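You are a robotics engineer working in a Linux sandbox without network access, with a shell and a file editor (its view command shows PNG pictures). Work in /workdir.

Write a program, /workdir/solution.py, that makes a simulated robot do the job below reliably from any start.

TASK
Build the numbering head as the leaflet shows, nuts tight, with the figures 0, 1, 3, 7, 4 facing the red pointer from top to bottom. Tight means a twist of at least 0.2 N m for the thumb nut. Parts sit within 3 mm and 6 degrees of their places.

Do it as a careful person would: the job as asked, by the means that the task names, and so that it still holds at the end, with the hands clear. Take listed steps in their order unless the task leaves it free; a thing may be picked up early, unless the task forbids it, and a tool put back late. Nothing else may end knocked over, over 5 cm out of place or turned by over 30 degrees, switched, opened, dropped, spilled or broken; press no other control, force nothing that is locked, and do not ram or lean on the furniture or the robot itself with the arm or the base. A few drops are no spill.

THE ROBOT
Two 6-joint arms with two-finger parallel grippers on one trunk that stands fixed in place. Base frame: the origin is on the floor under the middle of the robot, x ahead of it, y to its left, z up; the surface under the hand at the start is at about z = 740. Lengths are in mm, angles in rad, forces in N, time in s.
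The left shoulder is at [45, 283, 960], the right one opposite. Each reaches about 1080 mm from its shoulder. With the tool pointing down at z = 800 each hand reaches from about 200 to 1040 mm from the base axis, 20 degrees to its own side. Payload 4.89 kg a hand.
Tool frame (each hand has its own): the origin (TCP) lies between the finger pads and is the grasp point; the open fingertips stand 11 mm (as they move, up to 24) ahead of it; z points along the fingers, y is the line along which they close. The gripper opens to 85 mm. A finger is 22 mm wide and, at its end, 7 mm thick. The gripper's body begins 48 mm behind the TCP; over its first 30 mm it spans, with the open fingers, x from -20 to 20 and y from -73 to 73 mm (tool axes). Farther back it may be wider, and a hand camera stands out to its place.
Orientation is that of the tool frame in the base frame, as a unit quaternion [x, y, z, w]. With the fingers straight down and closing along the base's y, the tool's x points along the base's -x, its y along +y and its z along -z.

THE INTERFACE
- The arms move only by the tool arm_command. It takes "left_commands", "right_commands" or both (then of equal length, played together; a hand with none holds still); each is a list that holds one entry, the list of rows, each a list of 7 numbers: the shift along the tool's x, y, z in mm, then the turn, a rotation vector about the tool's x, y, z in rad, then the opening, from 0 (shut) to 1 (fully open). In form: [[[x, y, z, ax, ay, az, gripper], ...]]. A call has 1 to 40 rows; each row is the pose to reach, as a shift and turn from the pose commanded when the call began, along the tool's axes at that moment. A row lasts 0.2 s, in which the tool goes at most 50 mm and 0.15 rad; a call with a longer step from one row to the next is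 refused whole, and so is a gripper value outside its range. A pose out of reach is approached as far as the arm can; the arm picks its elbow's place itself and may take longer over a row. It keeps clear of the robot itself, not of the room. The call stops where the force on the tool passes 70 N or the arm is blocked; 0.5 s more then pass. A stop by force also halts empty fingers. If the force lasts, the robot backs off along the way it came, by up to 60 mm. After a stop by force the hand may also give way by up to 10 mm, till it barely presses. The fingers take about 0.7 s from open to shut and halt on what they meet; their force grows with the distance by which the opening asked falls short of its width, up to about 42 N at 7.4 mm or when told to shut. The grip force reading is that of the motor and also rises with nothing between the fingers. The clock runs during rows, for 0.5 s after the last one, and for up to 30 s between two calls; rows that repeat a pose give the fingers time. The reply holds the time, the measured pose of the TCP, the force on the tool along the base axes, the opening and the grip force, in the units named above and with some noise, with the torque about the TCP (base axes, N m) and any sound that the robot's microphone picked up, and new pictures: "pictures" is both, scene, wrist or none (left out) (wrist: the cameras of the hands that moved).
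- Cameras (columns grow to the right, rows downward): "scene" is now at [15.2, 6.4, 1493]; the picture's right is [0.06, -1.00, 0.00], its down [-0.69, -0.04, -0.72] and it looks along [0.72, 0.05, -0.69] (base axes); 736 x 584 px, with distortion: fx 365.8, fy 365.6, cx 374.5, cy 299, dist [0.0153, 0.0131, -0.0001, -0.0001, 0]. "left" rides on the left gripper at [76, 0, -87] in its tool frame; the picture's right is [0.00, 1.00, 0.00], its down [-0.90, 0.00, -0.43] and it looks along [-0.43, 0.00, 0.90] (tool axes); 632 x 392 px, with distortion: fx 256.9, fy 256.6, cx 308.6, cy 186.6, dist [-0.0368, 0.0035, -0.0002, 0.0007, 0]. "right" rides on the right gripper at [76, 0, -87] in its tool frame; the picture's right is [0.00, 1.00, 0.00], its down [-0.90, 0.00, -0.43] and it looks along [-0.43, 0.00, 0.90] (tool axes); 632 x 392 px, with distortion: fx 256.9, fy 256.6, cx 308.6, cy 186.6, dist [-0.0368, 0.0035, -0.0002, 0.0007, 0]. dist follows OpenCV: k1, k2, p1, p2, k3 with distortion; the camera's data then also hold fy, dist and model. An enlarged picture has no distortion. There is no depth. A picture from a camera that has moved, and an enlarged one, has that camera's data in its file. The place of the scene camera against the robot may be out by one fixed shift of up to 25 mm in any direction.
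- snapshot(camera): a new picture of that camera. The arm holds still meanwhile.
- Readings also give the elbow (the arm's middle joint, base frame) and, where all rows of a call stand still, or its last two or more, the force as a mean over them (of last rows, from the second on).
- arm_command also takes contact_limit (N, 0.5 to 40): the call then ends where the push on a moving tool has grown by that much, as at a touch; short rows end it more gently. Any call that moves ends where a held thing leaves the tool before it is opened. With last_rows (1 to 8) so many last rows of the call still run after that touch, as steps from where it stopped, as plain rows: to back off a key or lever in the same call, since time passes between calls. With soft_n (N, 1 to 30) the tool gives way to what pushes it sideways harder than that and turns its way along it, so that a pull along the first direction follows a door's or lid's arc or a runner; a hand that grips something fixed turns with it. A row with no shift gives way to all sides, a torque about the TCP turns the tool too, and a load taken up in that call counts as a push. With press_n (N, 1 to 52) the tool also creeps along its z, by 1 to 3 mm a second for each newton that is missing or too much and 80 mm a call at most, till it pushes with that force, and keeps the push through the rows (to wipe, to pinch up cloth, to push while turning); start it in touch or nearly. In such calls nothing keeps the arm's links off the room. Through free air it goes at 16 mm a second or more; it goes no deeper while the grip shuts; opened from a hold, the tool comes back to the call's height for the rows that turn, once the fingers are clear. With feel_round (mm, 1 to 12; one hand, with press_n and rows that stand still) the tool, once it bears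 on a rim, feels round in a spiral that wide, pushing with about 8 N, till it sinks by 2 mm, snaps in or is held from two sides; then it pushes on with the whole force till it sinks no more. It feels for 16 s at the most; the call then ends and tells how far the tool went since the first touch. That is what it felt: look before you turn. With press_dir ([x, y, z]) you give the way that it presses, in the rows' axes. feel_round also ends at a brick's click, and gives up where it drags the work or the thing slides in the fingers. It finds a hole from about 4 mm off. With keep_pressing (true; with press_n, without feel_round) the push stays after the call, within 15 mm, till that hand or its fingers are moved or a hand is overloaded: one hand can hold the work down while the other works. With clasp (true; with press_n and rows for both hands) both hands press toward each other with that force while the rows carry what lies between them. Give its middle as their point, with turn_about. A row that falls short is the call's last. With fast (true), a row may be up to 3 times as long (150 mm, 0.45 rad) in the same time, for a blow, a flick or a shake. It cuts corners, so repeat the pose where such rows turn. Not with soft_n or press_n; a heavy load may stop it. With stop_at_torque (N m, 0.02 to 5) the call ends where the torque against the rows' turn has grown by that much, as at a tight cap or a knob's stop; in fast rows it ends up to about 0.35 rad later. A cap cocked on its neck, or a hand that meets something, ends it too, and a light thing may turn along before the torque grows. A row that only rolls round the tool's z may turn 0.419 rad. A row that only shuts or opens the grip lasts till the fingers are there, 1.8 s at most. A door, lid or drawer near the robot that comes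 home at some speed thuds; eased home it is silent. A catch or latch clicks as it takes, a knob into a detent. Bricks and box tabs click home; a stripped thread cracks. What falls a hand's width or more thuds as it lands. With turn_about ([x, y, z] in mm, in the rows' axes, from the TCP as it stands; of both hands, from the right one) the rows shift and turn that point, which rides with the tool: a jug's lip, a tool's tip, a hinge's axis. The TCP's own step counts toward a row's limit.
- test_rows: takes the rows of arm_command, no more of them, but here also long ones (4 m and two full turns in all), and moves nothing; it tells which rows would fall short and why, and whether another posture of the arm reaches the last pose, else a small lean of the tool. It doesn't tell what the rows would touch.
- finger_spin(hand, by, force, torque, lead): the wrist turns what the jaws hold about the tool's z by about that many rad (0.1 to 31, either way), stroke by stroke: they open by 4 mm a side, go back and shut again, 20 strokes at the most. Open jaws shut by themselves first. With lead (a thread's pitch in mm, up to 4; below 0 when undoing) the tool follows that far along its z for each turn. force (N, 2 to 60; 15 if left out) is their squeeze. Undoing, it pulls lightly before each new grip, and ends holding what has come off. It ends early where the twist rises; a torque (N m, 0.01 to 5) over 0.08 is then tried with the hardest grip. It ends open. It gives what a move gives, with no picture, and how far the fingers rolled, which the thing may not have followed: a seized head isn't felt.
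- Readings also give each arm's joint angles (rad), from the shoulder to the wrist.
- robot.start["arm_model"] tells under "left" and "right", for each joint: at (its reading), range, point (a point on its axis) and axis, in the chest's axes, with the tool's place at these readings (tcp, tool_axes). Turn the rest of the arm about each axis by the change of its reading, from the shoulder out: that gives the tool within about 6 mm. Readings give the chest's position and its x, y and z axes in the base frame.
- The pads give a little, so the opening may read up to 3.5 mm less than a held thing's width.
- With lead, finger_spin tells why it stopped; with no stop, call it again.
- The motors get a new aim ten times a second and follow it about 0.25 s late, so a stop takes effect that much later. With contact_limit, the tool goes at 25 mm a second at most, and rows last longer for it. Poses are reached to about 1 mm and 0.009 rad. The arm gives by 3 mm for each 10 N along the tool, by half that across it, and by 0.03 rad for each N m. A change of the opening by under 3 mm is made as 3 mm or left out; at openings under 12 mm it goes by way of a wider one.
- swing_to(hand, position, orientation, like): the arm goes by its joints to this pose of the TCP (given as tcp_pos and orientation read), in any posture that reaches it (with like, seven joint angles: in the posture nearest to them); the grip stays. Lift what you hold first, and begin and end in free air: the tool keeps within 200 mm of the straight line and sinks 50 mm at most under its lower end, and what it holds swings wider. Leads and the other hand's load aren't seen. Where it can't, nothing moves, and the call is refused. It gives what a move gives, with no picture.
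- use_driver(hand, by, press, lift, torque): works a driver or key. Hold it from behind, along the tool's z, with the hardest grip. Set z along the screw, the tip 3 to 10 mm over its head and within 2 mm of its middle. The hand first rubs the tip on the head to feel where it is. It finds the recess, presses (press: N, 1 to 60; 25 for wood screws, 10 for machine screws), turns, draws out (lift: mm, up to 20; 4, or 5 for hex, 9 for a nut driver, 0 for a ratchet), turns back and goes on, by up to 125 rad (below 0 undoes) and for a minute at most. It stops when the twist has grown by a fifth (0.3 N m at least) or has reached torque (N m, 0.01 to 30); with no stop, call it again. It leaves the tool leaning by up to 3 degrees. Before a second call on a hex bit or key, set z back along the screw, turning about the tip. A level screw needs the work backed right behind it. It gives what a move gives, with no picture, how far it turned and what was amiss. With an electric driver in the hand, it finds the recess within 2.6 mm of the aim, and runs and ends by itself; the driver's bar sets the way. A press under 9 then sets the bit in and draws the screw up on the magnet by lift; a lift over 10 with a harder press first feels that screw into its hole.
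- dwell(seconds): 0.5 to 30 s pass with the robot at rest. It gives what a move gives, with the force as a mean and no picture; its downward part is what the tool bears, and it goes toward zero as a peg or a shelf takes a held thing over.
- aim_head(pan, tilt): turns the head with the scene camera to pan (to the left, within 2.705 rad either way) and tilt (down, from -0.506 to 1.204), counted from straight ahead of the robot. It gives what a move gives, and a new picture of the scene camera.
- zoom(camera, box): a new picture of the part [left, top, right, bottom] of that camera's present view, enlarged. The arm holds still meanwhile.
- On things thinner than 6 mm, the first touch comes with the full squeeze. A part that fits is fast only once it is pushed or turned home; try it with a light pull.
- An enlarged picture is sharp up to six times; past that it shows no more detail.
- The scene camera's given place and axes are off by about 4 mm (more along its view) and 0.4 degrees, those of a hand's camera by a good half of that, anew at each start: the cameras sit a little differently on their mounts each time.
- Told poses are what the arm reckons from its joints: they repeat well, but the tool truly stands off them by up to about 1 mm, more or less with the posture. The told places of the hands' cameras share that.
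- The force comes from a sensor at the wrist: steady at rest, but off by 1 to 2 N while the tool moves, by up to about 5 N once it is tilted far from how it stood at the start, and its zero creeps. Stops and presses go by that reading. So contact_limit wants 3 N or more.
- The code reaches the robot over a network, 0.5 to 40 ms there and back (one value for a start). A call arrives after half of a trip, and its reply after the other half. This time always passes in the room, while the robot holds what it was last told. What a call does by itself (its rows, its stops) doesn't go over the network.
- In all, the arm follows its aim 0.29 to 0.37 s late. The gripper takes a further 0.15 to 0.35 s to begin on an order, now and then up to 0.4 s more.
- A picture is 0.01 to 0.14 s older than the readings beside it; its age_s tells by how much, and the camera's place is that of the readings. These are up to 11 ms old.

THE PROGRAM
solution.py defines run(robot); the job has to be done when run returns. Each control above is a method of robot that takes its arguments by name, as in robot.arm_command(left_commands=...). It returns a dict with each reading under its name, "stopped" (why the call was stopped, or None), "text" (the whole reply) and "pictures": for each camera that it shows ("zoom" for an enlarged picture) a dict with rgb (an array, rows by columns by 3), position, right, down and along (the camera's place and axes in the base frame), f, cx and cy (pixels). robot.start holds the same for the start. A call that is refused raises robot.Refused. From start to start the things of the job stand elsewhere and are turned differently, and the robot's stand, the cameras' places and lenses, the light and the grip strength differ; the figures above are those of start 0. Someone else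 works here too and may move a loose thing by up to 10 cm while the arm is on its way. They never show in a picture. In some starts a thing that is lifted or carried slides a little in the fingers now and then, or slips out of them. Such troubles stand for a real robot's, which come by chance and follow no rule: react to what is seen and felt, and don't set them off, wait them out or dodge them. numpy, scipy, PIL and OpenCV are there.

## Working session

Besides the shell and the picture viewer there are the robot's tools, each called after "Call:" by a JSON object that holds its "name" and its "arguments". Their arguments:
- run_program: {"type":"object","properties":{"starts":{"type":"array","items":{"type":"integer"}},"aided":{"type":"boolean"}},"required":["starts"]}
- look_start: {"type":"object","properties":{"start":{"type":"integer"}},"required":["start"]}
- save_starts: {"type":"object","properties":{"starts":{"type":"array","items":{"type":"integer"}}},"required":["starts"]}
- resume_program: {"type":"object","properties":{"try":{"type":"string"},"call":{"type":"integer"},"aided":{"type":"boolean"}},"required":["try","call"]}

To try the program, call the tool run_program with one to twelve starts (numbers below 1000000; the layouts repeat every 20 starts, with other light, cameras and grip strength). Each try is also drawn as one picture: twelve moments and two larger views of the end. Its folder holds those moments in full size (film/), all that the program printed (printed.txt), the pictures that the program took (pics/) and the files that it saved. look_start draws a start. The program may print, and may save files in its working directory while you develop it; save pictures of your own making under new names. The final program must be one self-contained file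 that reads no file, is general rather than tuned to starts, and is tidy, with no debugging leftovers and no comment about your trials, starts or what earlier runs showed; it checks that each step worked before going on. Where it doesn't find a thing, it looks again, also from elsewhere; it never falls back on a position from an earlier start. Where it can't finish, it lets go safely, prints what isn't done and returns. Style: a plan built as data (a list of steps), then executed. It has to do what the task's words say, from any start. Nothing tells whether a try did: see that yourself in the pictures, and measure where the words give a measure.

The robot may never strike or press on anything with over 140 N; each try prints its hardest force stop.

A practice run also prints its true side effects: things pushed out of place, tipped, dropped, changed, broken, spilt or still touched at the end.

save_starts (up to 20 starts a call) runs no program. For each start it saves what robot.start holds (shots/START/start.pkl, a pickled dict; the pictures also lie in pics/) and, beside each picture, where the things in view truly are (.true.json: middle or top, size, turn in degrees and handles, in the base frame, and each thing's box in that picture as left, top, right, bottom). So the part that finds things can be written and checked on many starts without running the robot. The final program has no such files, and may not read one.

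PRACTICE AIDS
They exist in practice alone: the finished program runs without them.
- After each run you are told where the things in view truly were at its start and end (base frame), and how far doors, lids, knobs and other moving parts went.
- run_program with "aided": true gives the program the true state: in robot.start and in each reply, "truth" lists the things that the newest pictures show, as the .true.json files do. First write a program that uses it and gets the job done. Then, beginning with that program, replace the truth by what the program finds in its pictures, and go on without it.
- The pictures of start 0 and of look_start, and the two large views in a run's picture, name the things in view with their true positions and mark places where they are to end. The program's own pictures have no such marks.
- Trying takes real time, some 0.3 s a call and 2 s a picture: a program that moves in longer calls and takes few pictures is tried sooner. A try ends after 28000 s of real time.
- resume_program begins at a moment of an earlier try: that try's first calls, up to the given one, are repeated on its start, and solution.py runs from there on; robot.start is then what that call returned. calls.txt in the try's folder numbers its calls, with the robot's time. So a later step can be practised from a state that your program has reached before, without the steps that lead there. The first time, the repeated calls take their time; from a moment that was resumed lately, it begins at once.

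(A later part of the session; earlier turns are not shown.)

View /workdir/runs/002_start0/pics/001_zoom.png

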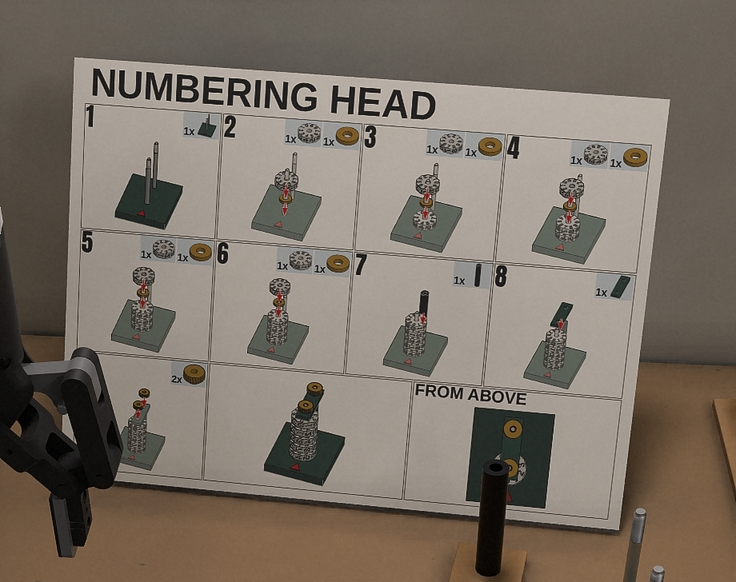

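View /workdir/runs/002_start0/pics/002_zoom.png

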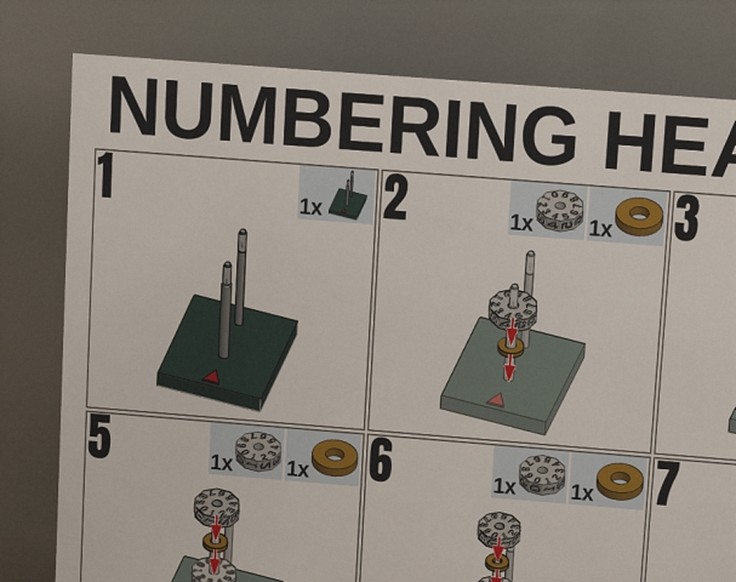

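View /workdir/runs/002_start0/pics/005_zoom.png

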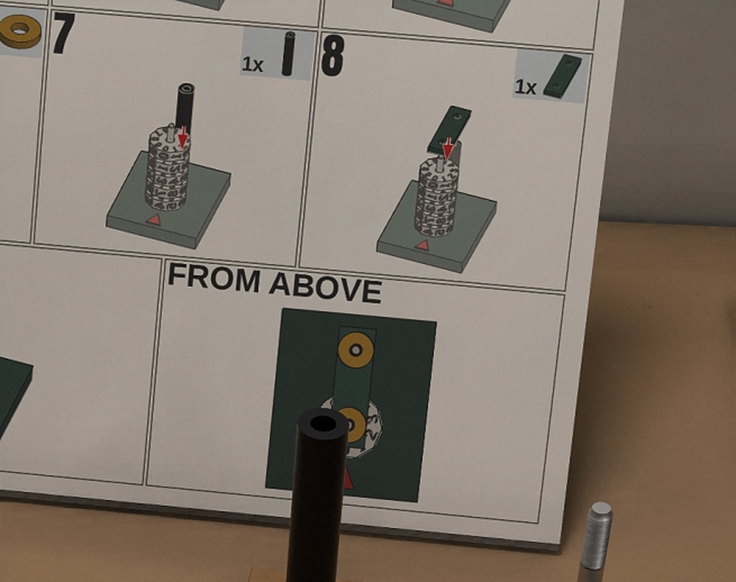

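View /workdir/runs/002_start0/pics/006_zoom.png

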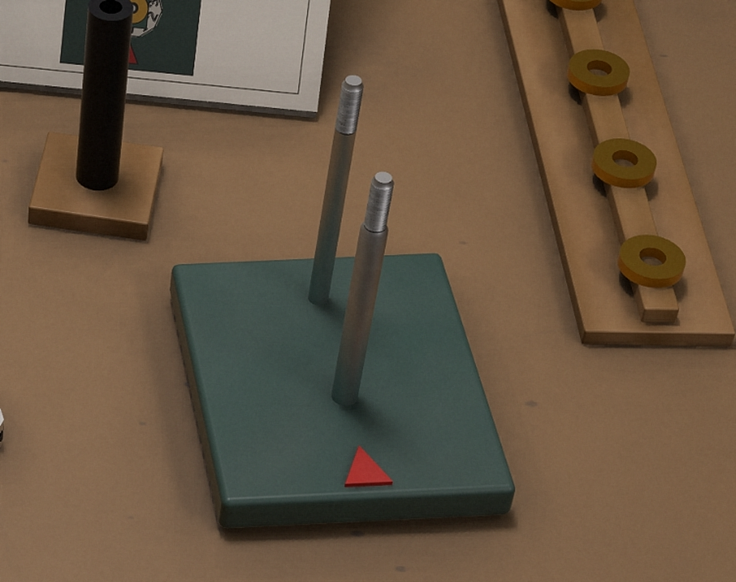

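View /workdir/runs/002_start0/film.png

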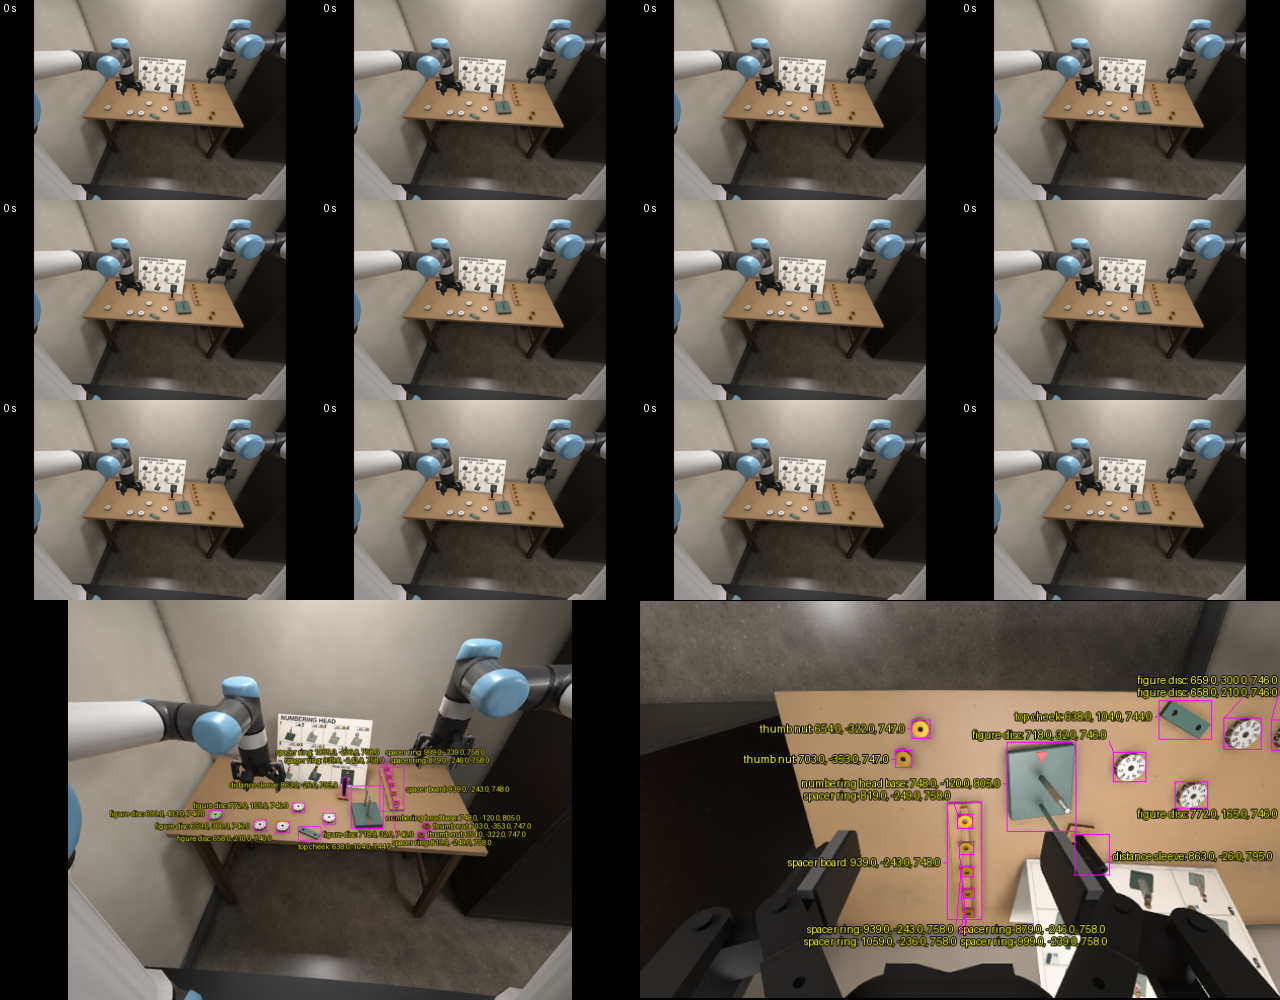

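View /workdir/runs/002_start0/pics/009_zoom.png

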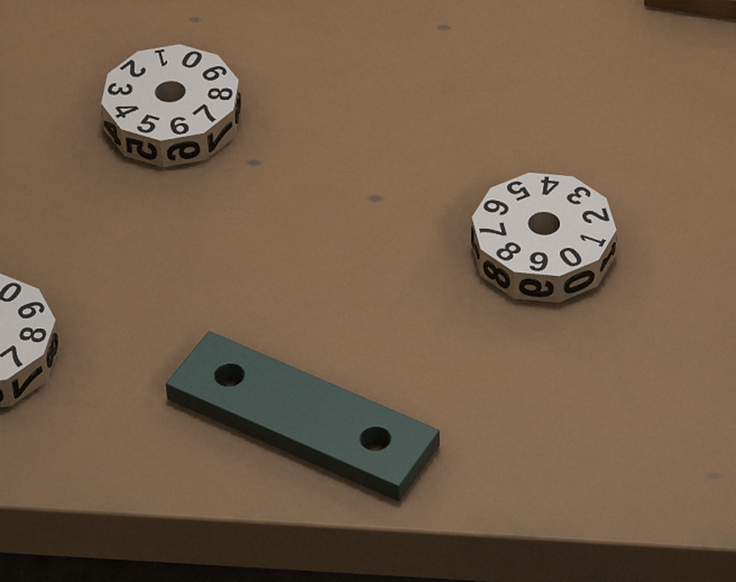

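View /workdir/runs/002_start0/pics/004_zoom.png

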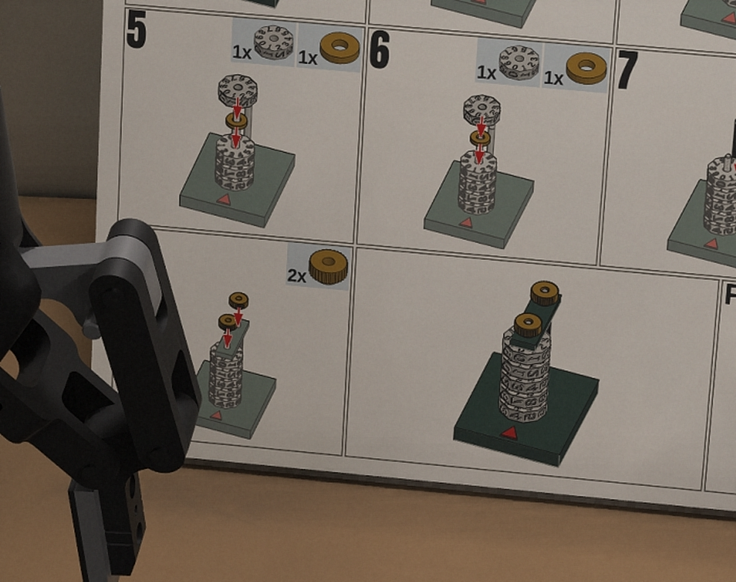

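```bash
cd /workdir; cat > lay.py <<'EOF'
import pickle, json, numpy as np
from PIL import Image
ims=[]
for s in range(20):
    st=pickle.load(open(f'shots/{s}/start.pkl','rb'))
    th={}
    for c in ['scene','left','right']:
        for t in json.load(open(f'shots/{s}/pics/000_{c}.true.json'))['things']:
            th[(t['name'],tuple(t['centre']))]=t
    print('---',s, st['left_tcp_pos'], st['right_tcp_pos'], st['head pan, tilt'], st['chest position'], st['pictures']['scene']['position'])
    by={}
    for (n,c),t in th.items(): by.setdefault(n,[]).append(t)
    for n in by:
        print('  ',n, by[n][0]['size'], by[n][0]['foot_top_z'], [(int(t['centre'][0]),int(t['centre'][1]),int(t['yaw'])) for t in by[n]])
    ims.append(st['pictures']['scene']['rgb'])
for k in range(2):
    rows=[]
    for r in range(4):
        rows.append(np.hstack([ (ims[k*10+r*3+c][110:430,100:640] if r*3+c<10 else np.zeros((320,540,3),np.uint8)) for c in range(3)]))
    Image.fromarray(np.vstack(rows)).save(f'/tmp/all{k}.png')
EOF
python3 lay.py
```

```text
--- 0 [579.6, 228.9, 1009.0] [641.3, -272.7, 1074.9] [0.063, 0.761] [0.1, -0.0, 960.1] [  15.2    6.4 1493. ]
   numbering head base [110.0, 130.0, 129.0] [740.0, 869.0] [(748, -120, -82)]
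   spacer ring [26.0, 26.0, 5.0] [756.0, 761.0] [(819, -249, -87), (879, -246, -87), (939, -243, -87), (999, -239, -87), (1059, -236, -87)]
   figure disc [49.0, 47.0, 13.0] [740.0, 753.0] [(658, 210, 67), (772, 165, 72), (659, 300, -170), (718, 32, -57), (699, 493, -139)]
   distance sleeve [18.0, 18.0, 90.0] [750.0, 840.0] [(863, -26, -98)]
   top cheek [26.0, 86.0, 8.0] [740.0, 748.0] [(638, 104, 155)]
   thumb nut [26.0, 26.0, 14.0] [740.0, 754.0] [(654, -322, -171), (703, -353, -111)]
   spacer board [60.0, 300.0, 16.0] [740.0, 756.0] [(939, -243, -87)]
--- 1 [532.1, 176.8, 1005.7] [501.8, -249.8, 1065.2] [0.091, 0.59] [-0.1, -0.2, 960.0] [  24.    10.  1511.1]
   numbering head base [110.0, 130.0, 129.0] [740.0, 869.0] [(850, -42, -100)]
   spacer ring [26.0, 26.0, 5.0] [756.0, 761.0] [(717, -270, -91), (777, -271, -91), (837, -272, -91), (897, -273, -91), (957, -274, -91)]
   figure disc [49.0, 47.0, 13.0] [740.0, 753.0] [(844, 90, -28), (727, 260, 82), (901, 213, 34), (879, 300, -143), (844, 411, 117)]
   distance sleeve [18.0, 18.0, 90.0] [750.0, 840.0] [(921, -158, -96)]
   top cheek [26.0, 86.0, 8.0] [740.0, 748.0] [(819, -153, 96)]
   thumb nut [26.0, 26.0, 14.0] [740.0, 754.0] [(1038, -416, -56), (1026, -294, -4)]
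--- 2 [578.3, 142.3, 1022.8] [627.9, -498.9, 1000.2] [-0.04, 0.703] [-0.0, -0.1, 959.9] [  18.7   -4.2 1499. ]
   numbering head base [110.0, 130.0, 129.0] [740.0, 869.0] [(823, -78, -30)]
   spacer ring [26.0, 26.0, 5.0] [756.0, 761.0] [(686, -350, -85), (745, -344, -85), (805, -338, -85), (865, -333, -85), (925, -327, -85)]
   figure disc [49.0, 47.0, 13.0] [740.0, 753.0] [(781, 153, -11), (736, 231, -178), (662, -16, -122), (922, 231, 163), (811, 336, -50)]
   distance sleeve [18.0, 18.0, 90.0] [750.0, 840.0] [(865, -220, -99)]
   top cheek [26.0, 86.0, 8.0] [740.0, 748.0] [(659, -125, 29)]
   thumb nut [26.0, 26.0, 14.0] [740.0, 754.0] [(785, -214, 47), (782, -504, 35)]
   spacer board [60.0, 300.0, 16.0] [740.0, 756.0] [(805, -338, -85)]
--- 3 [487.3, 276.1, 1089.3] [527.6, -190.2, 1053.5] [-0.044, 0.644] [0.1, -0.1, 960.0] [  21.8   -4.8 1505.2]
   numbering head base [110.0, 130.0, 129.0] [740.0, 869.0] [(900, 110, 93)]
   spacer ring [26.0, 26.0, 5.0] [756.0, 761.0] [(776, -177, -112), (832, -199, -112), (887, -221, -112), (943, -244, -112), (999, -266, -112)]
   figure disc [49.0, 47.0, 13.0] [740.0, 753.0] [(856, -49, -83), (831, 489, 41), (855, 243, 35), (868, 378, 100), (984, 448, -87)]
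   distance sleeve [18.0, 18.0, 90.0] [750.0, 840.0] [(949, -85, -98)]
   top cheek [26.0, 86.0, 8.0] [740.0, 748.0] [(717, 88, -151)]
   thumb nut [26.0, 26.0, 14.0] [740.0, 754.0] [(828, -359, -147), (764, -102, -109)]
--- 4 [610.1, 162.8, 1016.3] [496.1, -261.7, 1077.8] [0.105, 0.738] [0.1, -0.1, 960.2] [  16.2   10.8 1495.2]
   numbering head base [110.0, 130.0, 129.0] [740.0, 869.0] [(790, -7, 110)]
   spacer ring [26.0, 26.0, 5.0] [756.0, 761.0] [(787, -244, -89), (847, -243, -89), (907, -242, -89), (967, -242, -89), (1027, -241, -89)]
   figure disc [49.0, 47.0, 13.0] [740.0, 753.0] [(747, 494, -117), (761, 338, -179), (718, 219, -121), (892, 511, -24), (805, 262, -135)]
   distance sleeve [18.0, 18.0, 90.0] [750.0, 840.0] [(813, -142, -75)]
   top cheek [26.0, 86.0, 8.0] [740.0, 748.0] [(938, -335, -62)]
   thumb nut [26.0, 26.0, 14.0] [740.0, 754.0] [(915, -117, -91), (805, -342, -10)]
--- 5 [557.3, 60.2, 1033.2] [459.2, -397.9, 1075.1] [-0.157, 0.552] [0.1, 0.1, 960.1] [  24.7  -17.5 1515.5]
   numbering head base [110.0, 130.0, 129.0] [740.0, 869.0] [(748, -114, 4)]
   spacer ring [26.0, 26.0, 5.0] [756.0, 761.0] [(687, -371, -83), (747, -364, -83), (807, -358, -83), (866, -351, -83), (926, -344, -83)]
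   figure disc [49.0, 47.0, 13.0] [740.0, 753.0] [(873, -101, -17), (879, -8, -95), (808, 69, -65), (881, 208, -77), (740, 242, -46)]
   distance sleeve [18.0, 18.0, 90.0] [750.0, 840.0] [(828, -260, -99)]
   top cheek [26.0, 86.0, 8.0] [740.0, 748.0] [(692, -242, 143)]
   thumb nut [26.0, 26.0, 14.0] [740.0, 754.0] [(870, -528, -100), (1018, -323, -125)]
--- 6 [549.0, 112.8, 1027.5] [577.2, -317.3, 1089.9] [0.023, 0.789] [0.0, 0.1, 960.0] [  13.6    2.3 1490.1]
   numbering head base [110.0, 130.0, 129.0] [740.0, 869.0] [(760, -130, 99)]
   spacer ring [26.0, 26.0, 5.0] [756.0, 761.0] [(698, -271, -89), (758, -270, -89), (818, -270, -89), (878, -269, -89), (938, -268, -89)]
   figure disc [49.0, 47.0, 13.0] [740.0, 753.0] [(869, 34, -90), (785, 143, -56), (864, 282, 116), (711, 313, -112), (1016, 323, -51)]
   distance sleeve [18.0, 18.0, 90.0] [750.0, 840.0] [(878, -101, -94)]
   top cheek [26.0, 86.0, 8.0] [740.0, 748.0] [(769, 7, -99)]
   thumb nut [26.0, 26.0, 14.0] [740.0, 754.0] [(640, -340, 74), (801, -372, 91)]
   spacer board [60.0, 300.0, 16.0] [740.0, 756.0] [(818, -270, -89)]
--- 7 [550.1, 245.1, 1088.2] [563.8, -189.1, 1044.2] [0.077, 0.756] [-0.0, 0.2, 960.1] [  15.5    7.8 1493.6]
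   numbering head base [110.0, 130.0, 129.0] [740.0, 869.0] [(821, 110, -21)]
   spacer ring [26.0, 26.0, 5.0] [756.0, 761.0] [(774, -212, -84), (833, -206, -84), (893, -200, -84), (953, -194, -84), (1012, -188, -84)]
   figure disc [49.0, 47.0, 13.0] [740.0, 753.0] [(742, 400, 162), (874, 404, -93), (812, 523, -117), (854, 261, -42), (668, 149, 152)]
   distance sleeve [18.0, 18.0, 90.0] [750.0, 840.0] [(874, -13, -89)]
   top cheek [26.0, 86.0, 8.0] [740.0, 748.0] [(786, -33, 61)]
   thumb nut [26.0, 26.0, 14.0] [740.0, 754.0] [(890, -342, 27), (805, -122, 5)]
   spacer board [60.0, 300.0, 16.0] [740.0, 756.0] [(893, -200, -84)]
--- 8 [507.8, 238.0, 1013.9] [621.1, -313.9, 1013.2] [0.03, 0.597] [0.0, 0.1, 960.1] [  24.2    3.4 1510.4]
   numbering head base [110.0, 130.0, 129.0] [740.0, 869.0] [(807, 50, -79)]
   spacer ring [26.0, 26.0, 5.0] [756.0, 761.0] [(791, -223, -87), (851, -220, -87), (911, -217, -87), (971, -213, -87), (1031, -210, -87)]
   figure disc [49.0, 47.0, 13.0] [740.0, 753.0] [(715, 316, -132), (667, 50, 121), (764, 191, 160), (772, 401, -126), (630, 323, -161)]
   distance sleeve [18.0, 18.0, 90.0] [750.0, 840.0] [(827, -108, -70)]
   top cheek [26.0, 86.0, 8.0] [740.0, 748.0] [(668, -149, -58)]
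   thumb nut [26.0, 26.0, 14.0] [740.0, 754.0] [(725, -81, -154), (718, -290, 37)]
   peg stand [50.0, 50.0, 30.0] [740.0, 770.0] [(827, -108, -70)]
--- 9 [524.2, 197.8, 1024.9] [703.3, -252.8, 992.0] [0.134, 0.749] [-0.0, 0.1, 959.9] [  15.3   13.7 1494.2]
   numbering head base [110.0, 130.0, 129.0] [740.0, 869.0] [(698, 75, 95)]
   spacer ring [26.0, 26.0, 5.0] [756.0, 761.0] [(769, -140, -88), (829, -139, -88), (889, -137, -88), (949, -135, -88), (1009, -133, -88)]
   figure disc [49.0, 47.0, 13.0] [740.0, 753.0] [(906, 135, 107), (671, 205, 147), (738, 306, -10), (797, 183, 108), (791, 550, 127)]
   distance sleeve [18.0, 18.0, 90.0] [750.0, 840.0] [(857, -34, -98)]
   top cheek [26.0, 86.0, 8.0] [740.0, 748.0] [(755, -27, 92)]
   thumb nut [26.0, 26.0, 14.0] [740.0, 754.0] [(784, -318, 25), (674, -268, 68)]
   spacer board [60.0, 300.0, 16.0] [740.0, 756.0] [(889, -137, -88)]
--- 10 [651.7, 272.3, 1046.2] [635.0, -268.6, 1019.4] [0.082, 0.744] [0.1, -0.1, 960.1] [  16.1    8.4 1494.7]
   numbering head base [110.0, 130.0, 129.0] [740.0, 869.0] [(733, 27, 90)]
   spacer ring [26.0, 26.0, 5.0] [756.0, 761.0] [(749, -223, -79), (808, -211, -79), (867, -200, -79), (925, -188, -79), (984, -177, -79)]
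   figure disc [49.0, 47.0, 13.0] [740.0, 753.0] [(793, 284, 57), (861, 409, 25), (953, 411, -75), (878, 492, -84), (717, 189, 119)]
   distance sleeve [18.0, 18.0, 90.0] [750.0, 840.0] [(895, -25, -79)]
   top cheek [26.0, 86.0, 8.0] [740.0, 748.0] [(868, 192, 41)]
   thumb nut [26.0, 26.0, 14.0] [740.0, 754.0] [(1027, -306, 50), (719, -86, -155)]
   spacer board [60.0, 300.0, 16.0] [740.0, 756.0] [(867, -200, -79)]
--- 11 [569.9, 203.4, 1081.9] [528.5, -292.7, 1000.2] [0.08, 0.567] [-0.1, -0.2, 959.9] [  25.1    8.9 1513.6]
   numbering head base [110.0, 130.0, 129.0] [740.0, 869.0] [(804, 45, 88)]
   spacer ring [26.0, 26.0, 5.0] [756.0, 761.0] [(770, -184, -90), (830, -185, -90), (890, -185, -90), (950, -185, -90), (1010, -186, -90)]
   figure disc [49.0, 47.0, 13.0] [740.0, 753.0] [(721, 401, -49), (766, 178, 105), (917, 189, 80), (836, 259, 150), (836, 450, -97)]
   distance sleeve [18.0, 18.0, 90.0] [750.0, 840.0] [(921, -34, -82)]
   top cheek [26.0, 86.0, 8.0] [740.0, 748.0] [(891, -117, 92)]
   thumb nut [26.0, 26.0, 14.0] [740.0, 754.0] [(734, -107, -142), (1026, -366, 33)]
--- 12 [645.1, 258.7, 1060.7] [703.7, -351.2, 998.6] [0.105, 0.766] [-0.2, -0.1, 959.9] [  14.5   10.6 1492.4]
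   numbering head base [110.0, 130.0, 129.0] [740.0, 869.0] [(789, 65, -7)]
   spacer ring [26.0, 26.0, 5.0] [756.0, 761.0] [(645, -190, -90), (705, -189, -90), (765, -189, -90), (825, -189, -90), (885, -189, -90)]
   figure disc [49.0, 47.0, 13.0] [740.0, 753.0] [(728, 296, 29), (667, 517, 82), (862, 321, 100), (783, 186, -39), (814, 552, -15)]
   distance sleeve [18.0, 18.0, 90.0] [750.0, 840.0] [(756, -104, -65)]
   top cheek [26.0, 86.0, 8.0] [740.0, 748.0] [(679, 88, -156)]
   thumb nut [26.0, 26.0, 14.0] [740.0, 754.0] [(790, -326, -4), (1062, -199, -152)]
   spacer board [60.0, 300.0, 16.0] [740.0, 756.0] [(765, -189, -90)]
--- 13 [641.4, 216.1, 1040.0] [679.9, -350.3, 1060.5] [0.127, 0.744] [0.2, 0.1, 960.2] [  15.7   13.  1494.7]
   numbering head base [110.0, 130.0, 129.0] [740.0, 869.0] [(817, 73, 108)]
   spacer ring [26.0, 26.0, 5.0] [756.0, 761.0] [(745, -235, -104), (803, -249, -104), (861, -264, -104), (919, -279, -104), (977, -293, -104)]
   figure disc [49.0, 47.0, 13.0] [740.0, 753.0] [(690, 43, 150), (732, 425, -26), (887, 279, -17), (740, 211, 28), (895, 420, 84)]
   distance sleeve [18.0, 18.0, 90.0] [750.0, 840.0] [(901, -129, -82)]
   top cheek [26.0, 86.0, 8.0] [740.0, 748.0] [(828, -76, 17)]
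   thumb nut [26.0, 26.0, 14.0] [740.0, 754.0] [(1086, -189, -170), (746, -109, -156)]
   spacer board [60.0, 300.0, 16.0] [740.0, 756.0] [(861, -264, -104)]
--- 14 [540.9, 147.0, 1006.7] [661.6, -374.4, 1042.0] [0.237, 0.819] [-0.1, -0.0, 960.0] [   8.8   23.  1487.2]
   numbering head base [110.0, 130.0, 129.0] [740.0, 869.0] [(741, 33, 122)]
   spacer ring [26.0, 26.0, 5.0] [756.0, 761.0] [(806, -134, -91), (866, -135, -91), (926, -136, -91), (985, -137, -91), (1045, -138, -91)]
   figure disc [49.0, 47.0, 13.0] [740.0, 753.0] [(667, 213, 42), (698, 296, 29), (864, 227, -25), (778, 249, -171), (685, 599, -45)]
   distance sleeve [18.0, 18.0, 90.0] [750.0, 840.0] [(885, -14, -95)]
   top cheek [26.0, 86.0, 8.0] [740.0, 748.0] [(843, -282, 21)]
   thumb nut [26.0, 26.0, 14.0] [740.0, 754.0] [(902, 64, -23), (599, -59, 4)]
--- 15 [614.9, 133.9, 1066.6] [637.4, -429.0, 1054.6] [-0.01, 0.764] [-0.2, 0.1, 960.0] [ 1.5200e+01 -1.0000e+00  1.4926e+03]
   numbering head base [110.0, 130.0, 129.0] [740.0, 869.0] [(738, -63, 112)]
   spacer ring [26.0, 26.0, 5.0] [756.0, 761.0] [(740, -344, -96), (800, -350, -96), (860, -356, -96), (919, -362, -96), (979, -368, -96)]
   figure disc [49.0, 47.0, 13.0] [740.0, 753.0] [(872, -30, -158), (744, 105, -116), (852, 378, 174), (836, 177, 38), (708, 229, 168)]
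   distance sleeve [18.0, 18.0, 90.0] [750.0, 840.0] [(883, -161, -62)]
   top cheek [26.0, 86.0, 8.0] [740.0, 748.0] [(667, -349, 178)]
   thumb nut [26.0, 26.0, 14.0] [740.0, 754.0] [(1085, -389, 30), (786, -218, -90)]
   spacer board [60.0, 300.0, 16.0] [740.0, 756.0] [(860, -356, -96)]
--- 16 [549.7, 109.8, 1046.0] [596.2, -377.1, 1018.6] [0.143, 0.627] [-0.0, 0.1, 959.9] [  21.7   15.5 1507.1]
   numbering head base [110.0, 130.0, 129.0] [740.0, 869.0] [(844, -29, -143)]
   spacer ring [26.0, 26.0, 5.0] [756.0, 761.0] [(694, -281, -86), (754, -278, -86), (813, -274, -86), (873, -270, -86), (933, -266, -86)]
   figure disc [49.0, 47.0, 13.0] [740.0, 753.0] [(665, 277, -20), (647, 193, 179), (681, -94, 107), (837, 158, -94), (843, 288, 101)]
   distance sleeve [18.0, 18.0, 90.0] [750.0, 840.0] [(766, -182, -103)]
   top cheek [26.0, 86.0, 8.0] [740.0, 748.0] [(721, 67, 17)]
   thumb nut [26.0, 26.0, 14.0] [740.0, 754.0] [(607, -248, -122), (1013, -254, -171)]
   spacer board [60.0, 300.0, 16.0] [740.0, 756.0] [(813, -274, -86)]
--- 17 [542.8, 140.2, 1062.3] [582.2, -349.9, 1025.5] [0.127, 0.651] [0.0, 0.1, 959.9] [  20.7   13.7 1504.3]
   numbering head base [110.0, 130.0, 129.0] [740.0, 869.0] [(816, 16, -127)]
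   spacer ring [26.0, 26.0, 5.0] [756.0, 761.0] [(734, -207, -92), (794, -209, -92), (854, -210, -92), (914, -212, -92), (974, -213, -92)]
   figure disc [49.0, 47.0, 13.0] [740.0, 753.0] [(821, 160, 30), (690, 66, -95), (742, 340, 150), (907, 422, 113), (770, 480, -30)]
   distance sleeve [18.0, 18.0, 90.0] [750.0, 840.0] [(871, -119, -75)]
   top cheek [26.0, 86.0, 8.0] [740.0, 748.0] [(776, -383, 115)]
   thumb nut [26.0, 26.0, 14.0] [740.0, 754.0] [(925, -299, 63), (840, -281, -52)]
   spacer board [60.0, 300.0, 16.0] [740.0, 756.0] [(854, -210, -92)]
--- 18 [537.3, 158.6, 1059.8] [501.4, -251.1, 1049.6] [-0.192, 0.607] [0.1, 0.1, 960.0] [  21.8  -20.9 1509.3]
   numbering head base [110.0, 130.0, 129.0] [740.0, 869.0] [(782, -159, -86)]
   spacer ring [26.0, 26.0, 5.0] [756.0, 761.0] [(703, -295, -91), (763, -297, -91), (823, -298, -91), (883, -300, -91), (943, -301, -91)]
   figure disc [49.0, 47.0, 13.0] [740.0, 753.0] [(867, 142, 47), (893, -30, -74), (768, 325, -133), (851, 236, -101), (1068, 299, -109)]
   distance sleeve [18.0, 18.0, 90.0] [750.0, 840.0] [(933, -196, -78)]
   top cheek [26.0, 86.0, 8.0] [740.0, 748.0] [(927, -127, 104)]
   thumb nut [26.0, 26.0, 14.0] [740.0, 754.0] [(911, -465, 114), (709, -466, 180)]
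   spacer board [60.0, 300.0, 16.0] [740.0, 756.0] [(823, -298, -91)]
--- 19 [581.0, 132.5, 1064.0] [652.0, -463.3, 1027.5] [0.052, 0.78] [-0.0, -0.0, 959.9] [  14.1    5.3 1491. ]
   numbering head base [110.0, 130.0, 129.0] [740.0, 869.0] [(738, -29, -102)]
   spacer ring [26.0, 26.0, 5.0] [756.0, 761.0] [(756, -310, -88), (816, -307, -88), (876, -305, -88), (936, -302, -88), (996, -300, -88)]
   figure disc [49.0, 47.0, 13.0] [740.0, 753.0] [(870, -92, -108), (952, 270, -1), (827, 191, -80), (872, 424, 28), (770, 302, -111)]
   distance sleeve [18.0, 18.0, 90.0] [750.0, 840.0] [(876, -205, -90)]
   top cheek [26.0, 86.0, 8.0] [740.0, 748.0] [(933, -445, 56)]
   thumb nut [26.0, 26.0, 14.0] [740.0, 754.0] [(712, -176, -148), (799, -139, 97)]
   spacer board [60.0, 300.0, 16.0] [740.0, 756.0] [(876, -305, -88)]
```

View /tmp/all0.png

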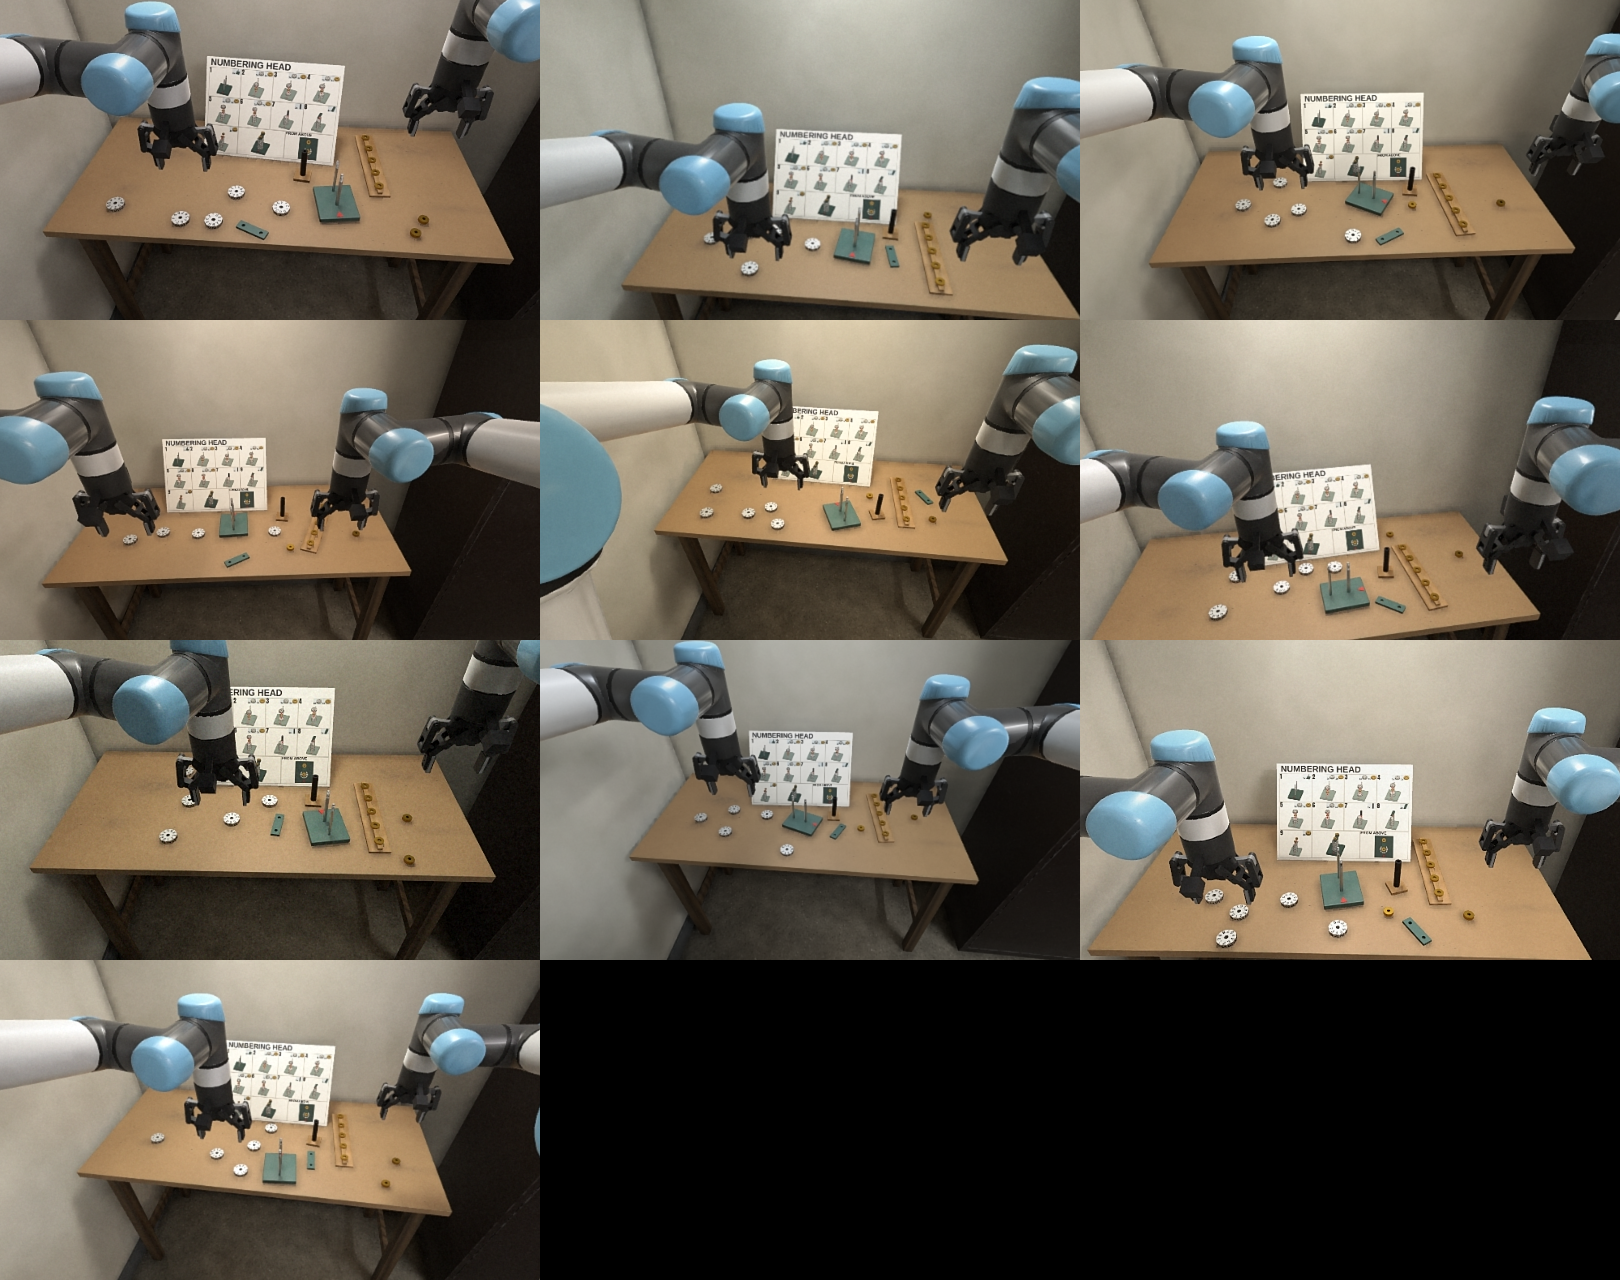

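View /tmp/all1.png

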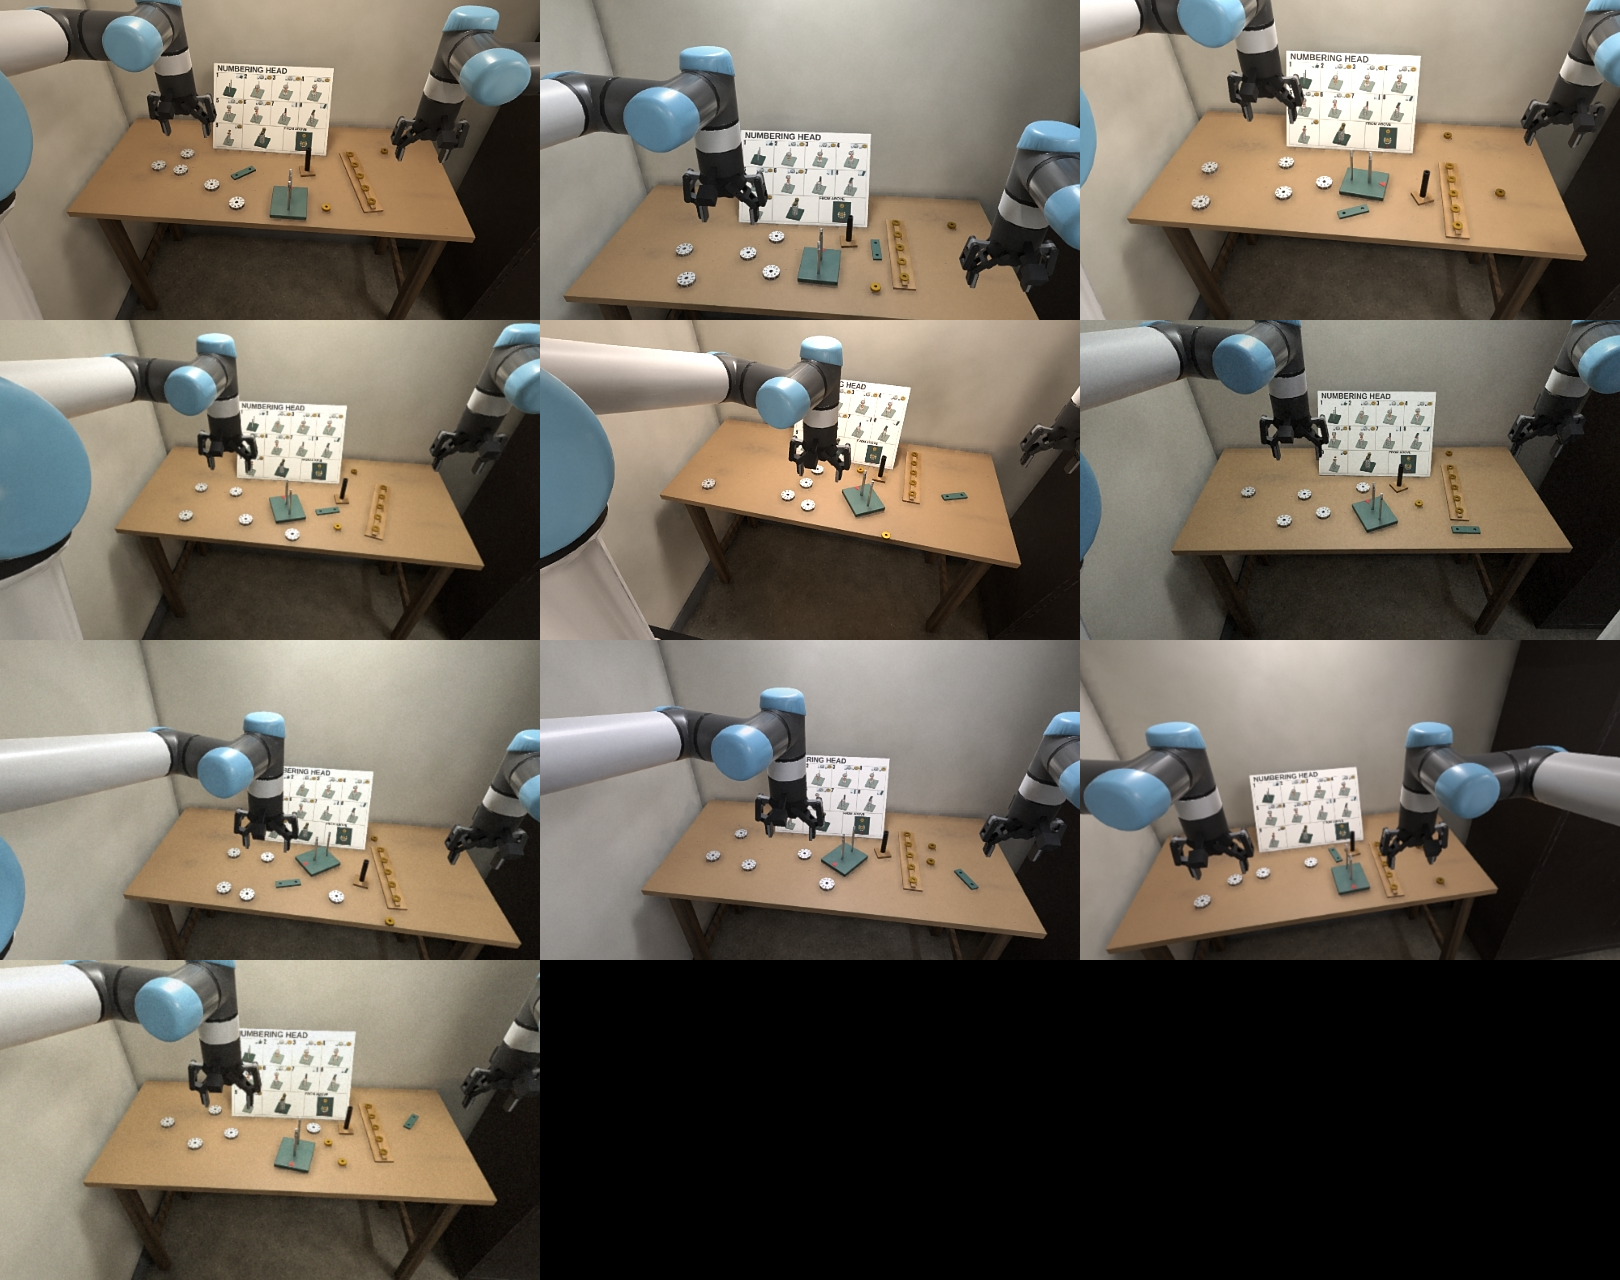

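```bash
cd /workdir; cat > cam.py <<'EOF'
import pickle, json, numpy as np
from scipy.spatial.transform import Rotation as Ro
np.set_printoptions(precision=3,suppress=True,linewidth=200)
for s in range(20):
    st=pickle.load(open(f'shots/{s}/start.pkl','rb'))
    out=[]
    for h in ['left','right']:
        R=Ro.from_quat(st[h+'_orientation']).as_matrix(); p=np.array(st[h+'_tcp_pos'])
        c=st['pictures'][h]
        out+= [R.T@(c['position']-p), R.T@c['along'], c['f'],c['cx'],c['cy'],c['rgb'].shape]
    c=st['pictures']['scene']
    print(s,*out,c['f'],c['rgb'].shape)
print(st.keys()); print({k:v for k,v in c.items() if k!='rgb'})
print(json.dumps(st['arm_model']))
EOF
python3 cam.py
```

```text
0 [ 75.973   0.2   -86.548] [-0.432 -0.     0.902] 256.9 308.6 186.6 (392, 632, 3) [ 76.2   0.1 -86.8] [-0.431 -0.001  0.902] 256.9 308.6 186.6 (392, 632, 3) 365.8 (584, 736, 3)
1 [ 76.4  -0.1 -86.4] [-0.431 -0.001  0.902] 256.9 308.6 186.6 (392, 632, 3) [ 76.6    -0.673 -86.699] [-0.431  0.001  0.903] 256.9 308.6 186.6 (392, 632, 3) 350.5 (584, 736, 3)
2 [ 75.6    -0.427 -86.501] [-0.431  0.001  0.902] 256.9 308.6 186.6 (392, 632, 3) [ 75.2  -0.9 -86.7] [-0.432  0.001  0.902] 256.9 308.6 186.6 (392, 632, 3) 328.7 (584, 736, 3)
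3 [ 75.199  -0.35  -87.   ] [-0.431 -0.002  0.902] 256.9 308.6 186.6 (392, 632, 3) [ 74.927  -0.    -86.75 ] [-0.43  -0.002  0.903] 256.9 308.6 186.6 (392, 632, 3) 288.7 (584, 736, 3)
4 [ 75.7  -0.6 -86.8] [-0.431 -0.002  0.902] 256.9 308.6 186.6 (392, 632, 3) [ 75.6  -0.8 -86.5] [-0.431 -0.001  0.902] 256.9 308.6 186.6 (392, 632, 3) 285.6 (584, 736, 3)
5 [ 75.4   0.  -86.6] [-0.43   0.001  0.903] 256.9 308.6 186.6 (392, 632, 3) [ 75.1     0.327 -86.601] [-0.431  0.001  0.902] 256.9 308.6 186.6 (392, 632, 3) 341.3 (584, 736, 3)
6 [ 75.9   0.6 -86.6] [-0.431 -0.001  0.902] 256.9 308.6 186.6 (392, 632, 3) [ 76.303   0.668 -86.399] [-0.431  0.     0.902] 256.9 308.6 186.6 (392, 632, 3) 358.8 (584, 736, 3)
7 [ 76.027   0.327 -86.753] [-0.429  0.001  0.903] 256.9 308.6 186.6 (392, 632, 3) [ 76.    0.6 -86.8] [-0.43   0.     0.903] 256.9 308.6 186.6 (392, 632, 3) 272.0 (584, 736, 3)
8 [ 75.6   0.3 -86.4] [-0.429  0.001  0.903] 256.9 308.6 186.6 (392, 632, 3) [ 75.5   0.9 -86.3] [-0.429  0.001  0.903] 256.9 308.6 186.6 (392, 632, 3) 373.7 (584, 736, 3)
9 [ 74.973   0.1   -86.45 ] [-0.431  0.001  0.902] 256.9 308.6 186.6 (392, 632, 3) [ 74.8   0.3 -86.7] [-0.431  0.     0.902] 256.9 308.6 186.6 (392, 632, 3) 295.7 (584, 736, 3)
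10 [ 75.5  -0.6 -86.4] [-0.43   0.001  0.903] 256.9 308.6 186.6 (392, 632, 3) [ 74.7  -0.3 -86.5] [-0.431 -0.     0.902] 256.9 308.6 186.6 (392, 632, 3) 332.8 (584, 736, 3)
11 [ 75.2    -0.173 -86.6  ] [-0.43   0.     0.903] 256.9 308.6 186.6 (392, 632, 3) [ 74.9   0.2 -86.6] [-0.43  -0.001  0.903] 256.9 308.6 186.6 (392, 632, 3) 380.1 (584, 736, 3)
12 [ 75.4  -0.3 -86.4] [-0.432 -0.     0.902] 256.9 308.6 186.6 (392, 632, 3) [ 74.926  -0.647 -86.948] [-0.431  0.002  0.903] 256.9 308.6 186.6 (392, 632, 3) 359.1 (584, 736, 3)
13 [ 75.9  -0.4 -86.5] [-0.43   0.     0.903] 256.9 308.6 186.6 (392, 632, 3) [ 75.728  -0.895 -86.848] [-0.429  0.001  0.903] 256.9 308.6 186.6 (392, 632, 3) 296.8 (584, 736, 3)
14 [ 75.5  -0.7 -86.4] [-0.431  0.001  0.902] 256.9 308.6 186.6 (392, 632, 3) [ 74.8    -0.372 -86.199] [-0.431  0.001  0.902] 256.9 308.6 186.6 (392, 632, 3) 291.5 (584, 736, 3)
15 [ 76.   -0.6 -86.4] [-0.431  0.     0.902] 256.9 308.6 186.6 (392, 632, 3) [ 75.127  -0.8   -86.45 ] [-0.43   0.     0.903] 256.9 308.6 186.6 (392, 632, 3) 313.8 (584, 736, 3)
16 [ 75.454  -0.027 -86.703] [-0.429 -0.001  0.903] 256.9 308.6 186.6 (392, 632, 3) [ 74.9     0.227 -86.301] [-0.431 -0.     0.903] 256.9 308.6 186.6 (392, 632, 3) 296.6 (584, 736, 3)
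17 [ 75.2  -0.6 -86.4] [-0.431  0.     0.902] 256.9 308.6 186.6 (392, 632, 3) [ 74.7  -0.4 -86.4] [-0.432 -0.001  0.902] 256.9 308.6 186.6 (392, 632, 3) 307.8 (584, 736, 3)
18 [ 75.4    -0.274 -86.8  ] [-0.432 -0.002  0.902] 256.9 308.6 186.6 (392, 632, 3) [ 75.   -0.2 -86.8] [-0.432 -0.002  0.902] 256.9 308.6 186.6 (392, 632, 3) 300.2 (584, 736, 3)
19 [ 75.9   0.4 -86.5] [-0.429  0.001  0.903] 256.9 308.6 186.6 (392, 632, 3) [ 76.327   0.6   -86.553] [-0.429  0.001  0.903] 256.9 308.6 186.6 (392, 632, 3) 317.6 (584, 736, 3)
dict_keys(['stopped', 'text', 't', 'left_tcp_pos', 'left_orientation', 'left_ft_force', 'left_wrist_torque', 'left_opening', 'left_gripper_force', 'left_joint angles', 'left_elbow', 'right_tcp_pos', 'right_orientation', 'right_ft_force', 'right_wrist_torque', 'right_opening', 'right_gripper_force', 'right_joint angles', 'right_elbow', 'chest position', 'chest axes', 'head pan, tilt', 'pictures', 'arm_model'])
{'position': array([  14.1,    5.3, 1491. ]), 'right': array([ 0.053, -0.999,  0.   ]), 'down': array([-0.702, -0.037, -0.711]), 'along': array([ 0.71 ,  0.037, -0.703]), 'f': 317.6, 'cx': 374.5, 'cy': 299.0, 'fy': 317.5, 'dist': array([ 0.015,  0.013, -0.   , -0.   ,  0.   ]), 'model': 'radial', 'age_s': 0.111}
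{"left": {"at": [0.27716, 0.22253, 0.0, 1.52402, 1.74655, 1.57045, 0.27681], "range": [[-2.96706, 2.96706], [-1.65806, 1.95477], [0.0, 0.0], [0.03491, 2.86234], [-1.15192, 4.76475], [-2.96706, 2.96706], [-3.05433, 3.05433]], "point": [[60.0, 420.0, 0.0], [22.2, 287.3, 0.0], [22.2, 287.3, 0.0], [148.3, 387.6, 414.5], [519.5, 282.0, 346.0], [484.8, 159.8, 346.0], [581.0, 132.5, 246.0]], "axis": [[0.0, 0.0, -1.0], [0.2736, 0.9618, 0.0], [0.0, 0.0, 0.0], [0.2736, 0.9618, 0.0], [-0.2736, -0.9618, 0.0], [0.9618, -0.2736, 0.0], [0.0001, 0.0003, 1.0]], "slides": [false, false, false, false, false, false, false], "tcp": [580.9, 132.4, 103.9], "tool_axes": [[-1.0, 0.0004, 0.0001], [0.0004, 1.0, -0.0003], [-0.0001, -0.0003, -1.0]]}, "right": {"at": [-0.30107, 0.23736, 0.0, 1.60117, 1.8394, 1.57045, -0.30055], "range": [[-2.96706, 2.96706], [-1.65806, 1.95477], [0.0, 0.0], [0.03491, 2.86234], [-1.15192, 4.76475], [-2.96706, 2.96706], [-3.05433, 3.05433]], "point": [[60.0, -420.0, 0.0], [100.9, -288.2, 0.0], [100.9, -288.2, 0.0], [157.5, -443.0, 413.1], [518.6, -555.1, 309.3], [556.2, -433.8, 309.3], [651.8, -463.4, 209.4]], "axis": [[0.0, 0.0, 1.0], [0.2966, 0.955, 0.0], [0.0, 0.0, 0.0], [0.2966, 0.955, 0.0], [-0.2966, -0.955, 0.0], [-0.955, 0.2966, -0.0008], [0.0009, 0.0001, -1.0]], "slides": [false, false, false, false, false, false, false], "tcp": [651.9, -463.4, 67.4], "tool_axes": [[-1.0, 0.0006, -0.0009], [0.0006, 1.0, 0.0001], [0.0009, 0.0001, -1.0]]}}
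```

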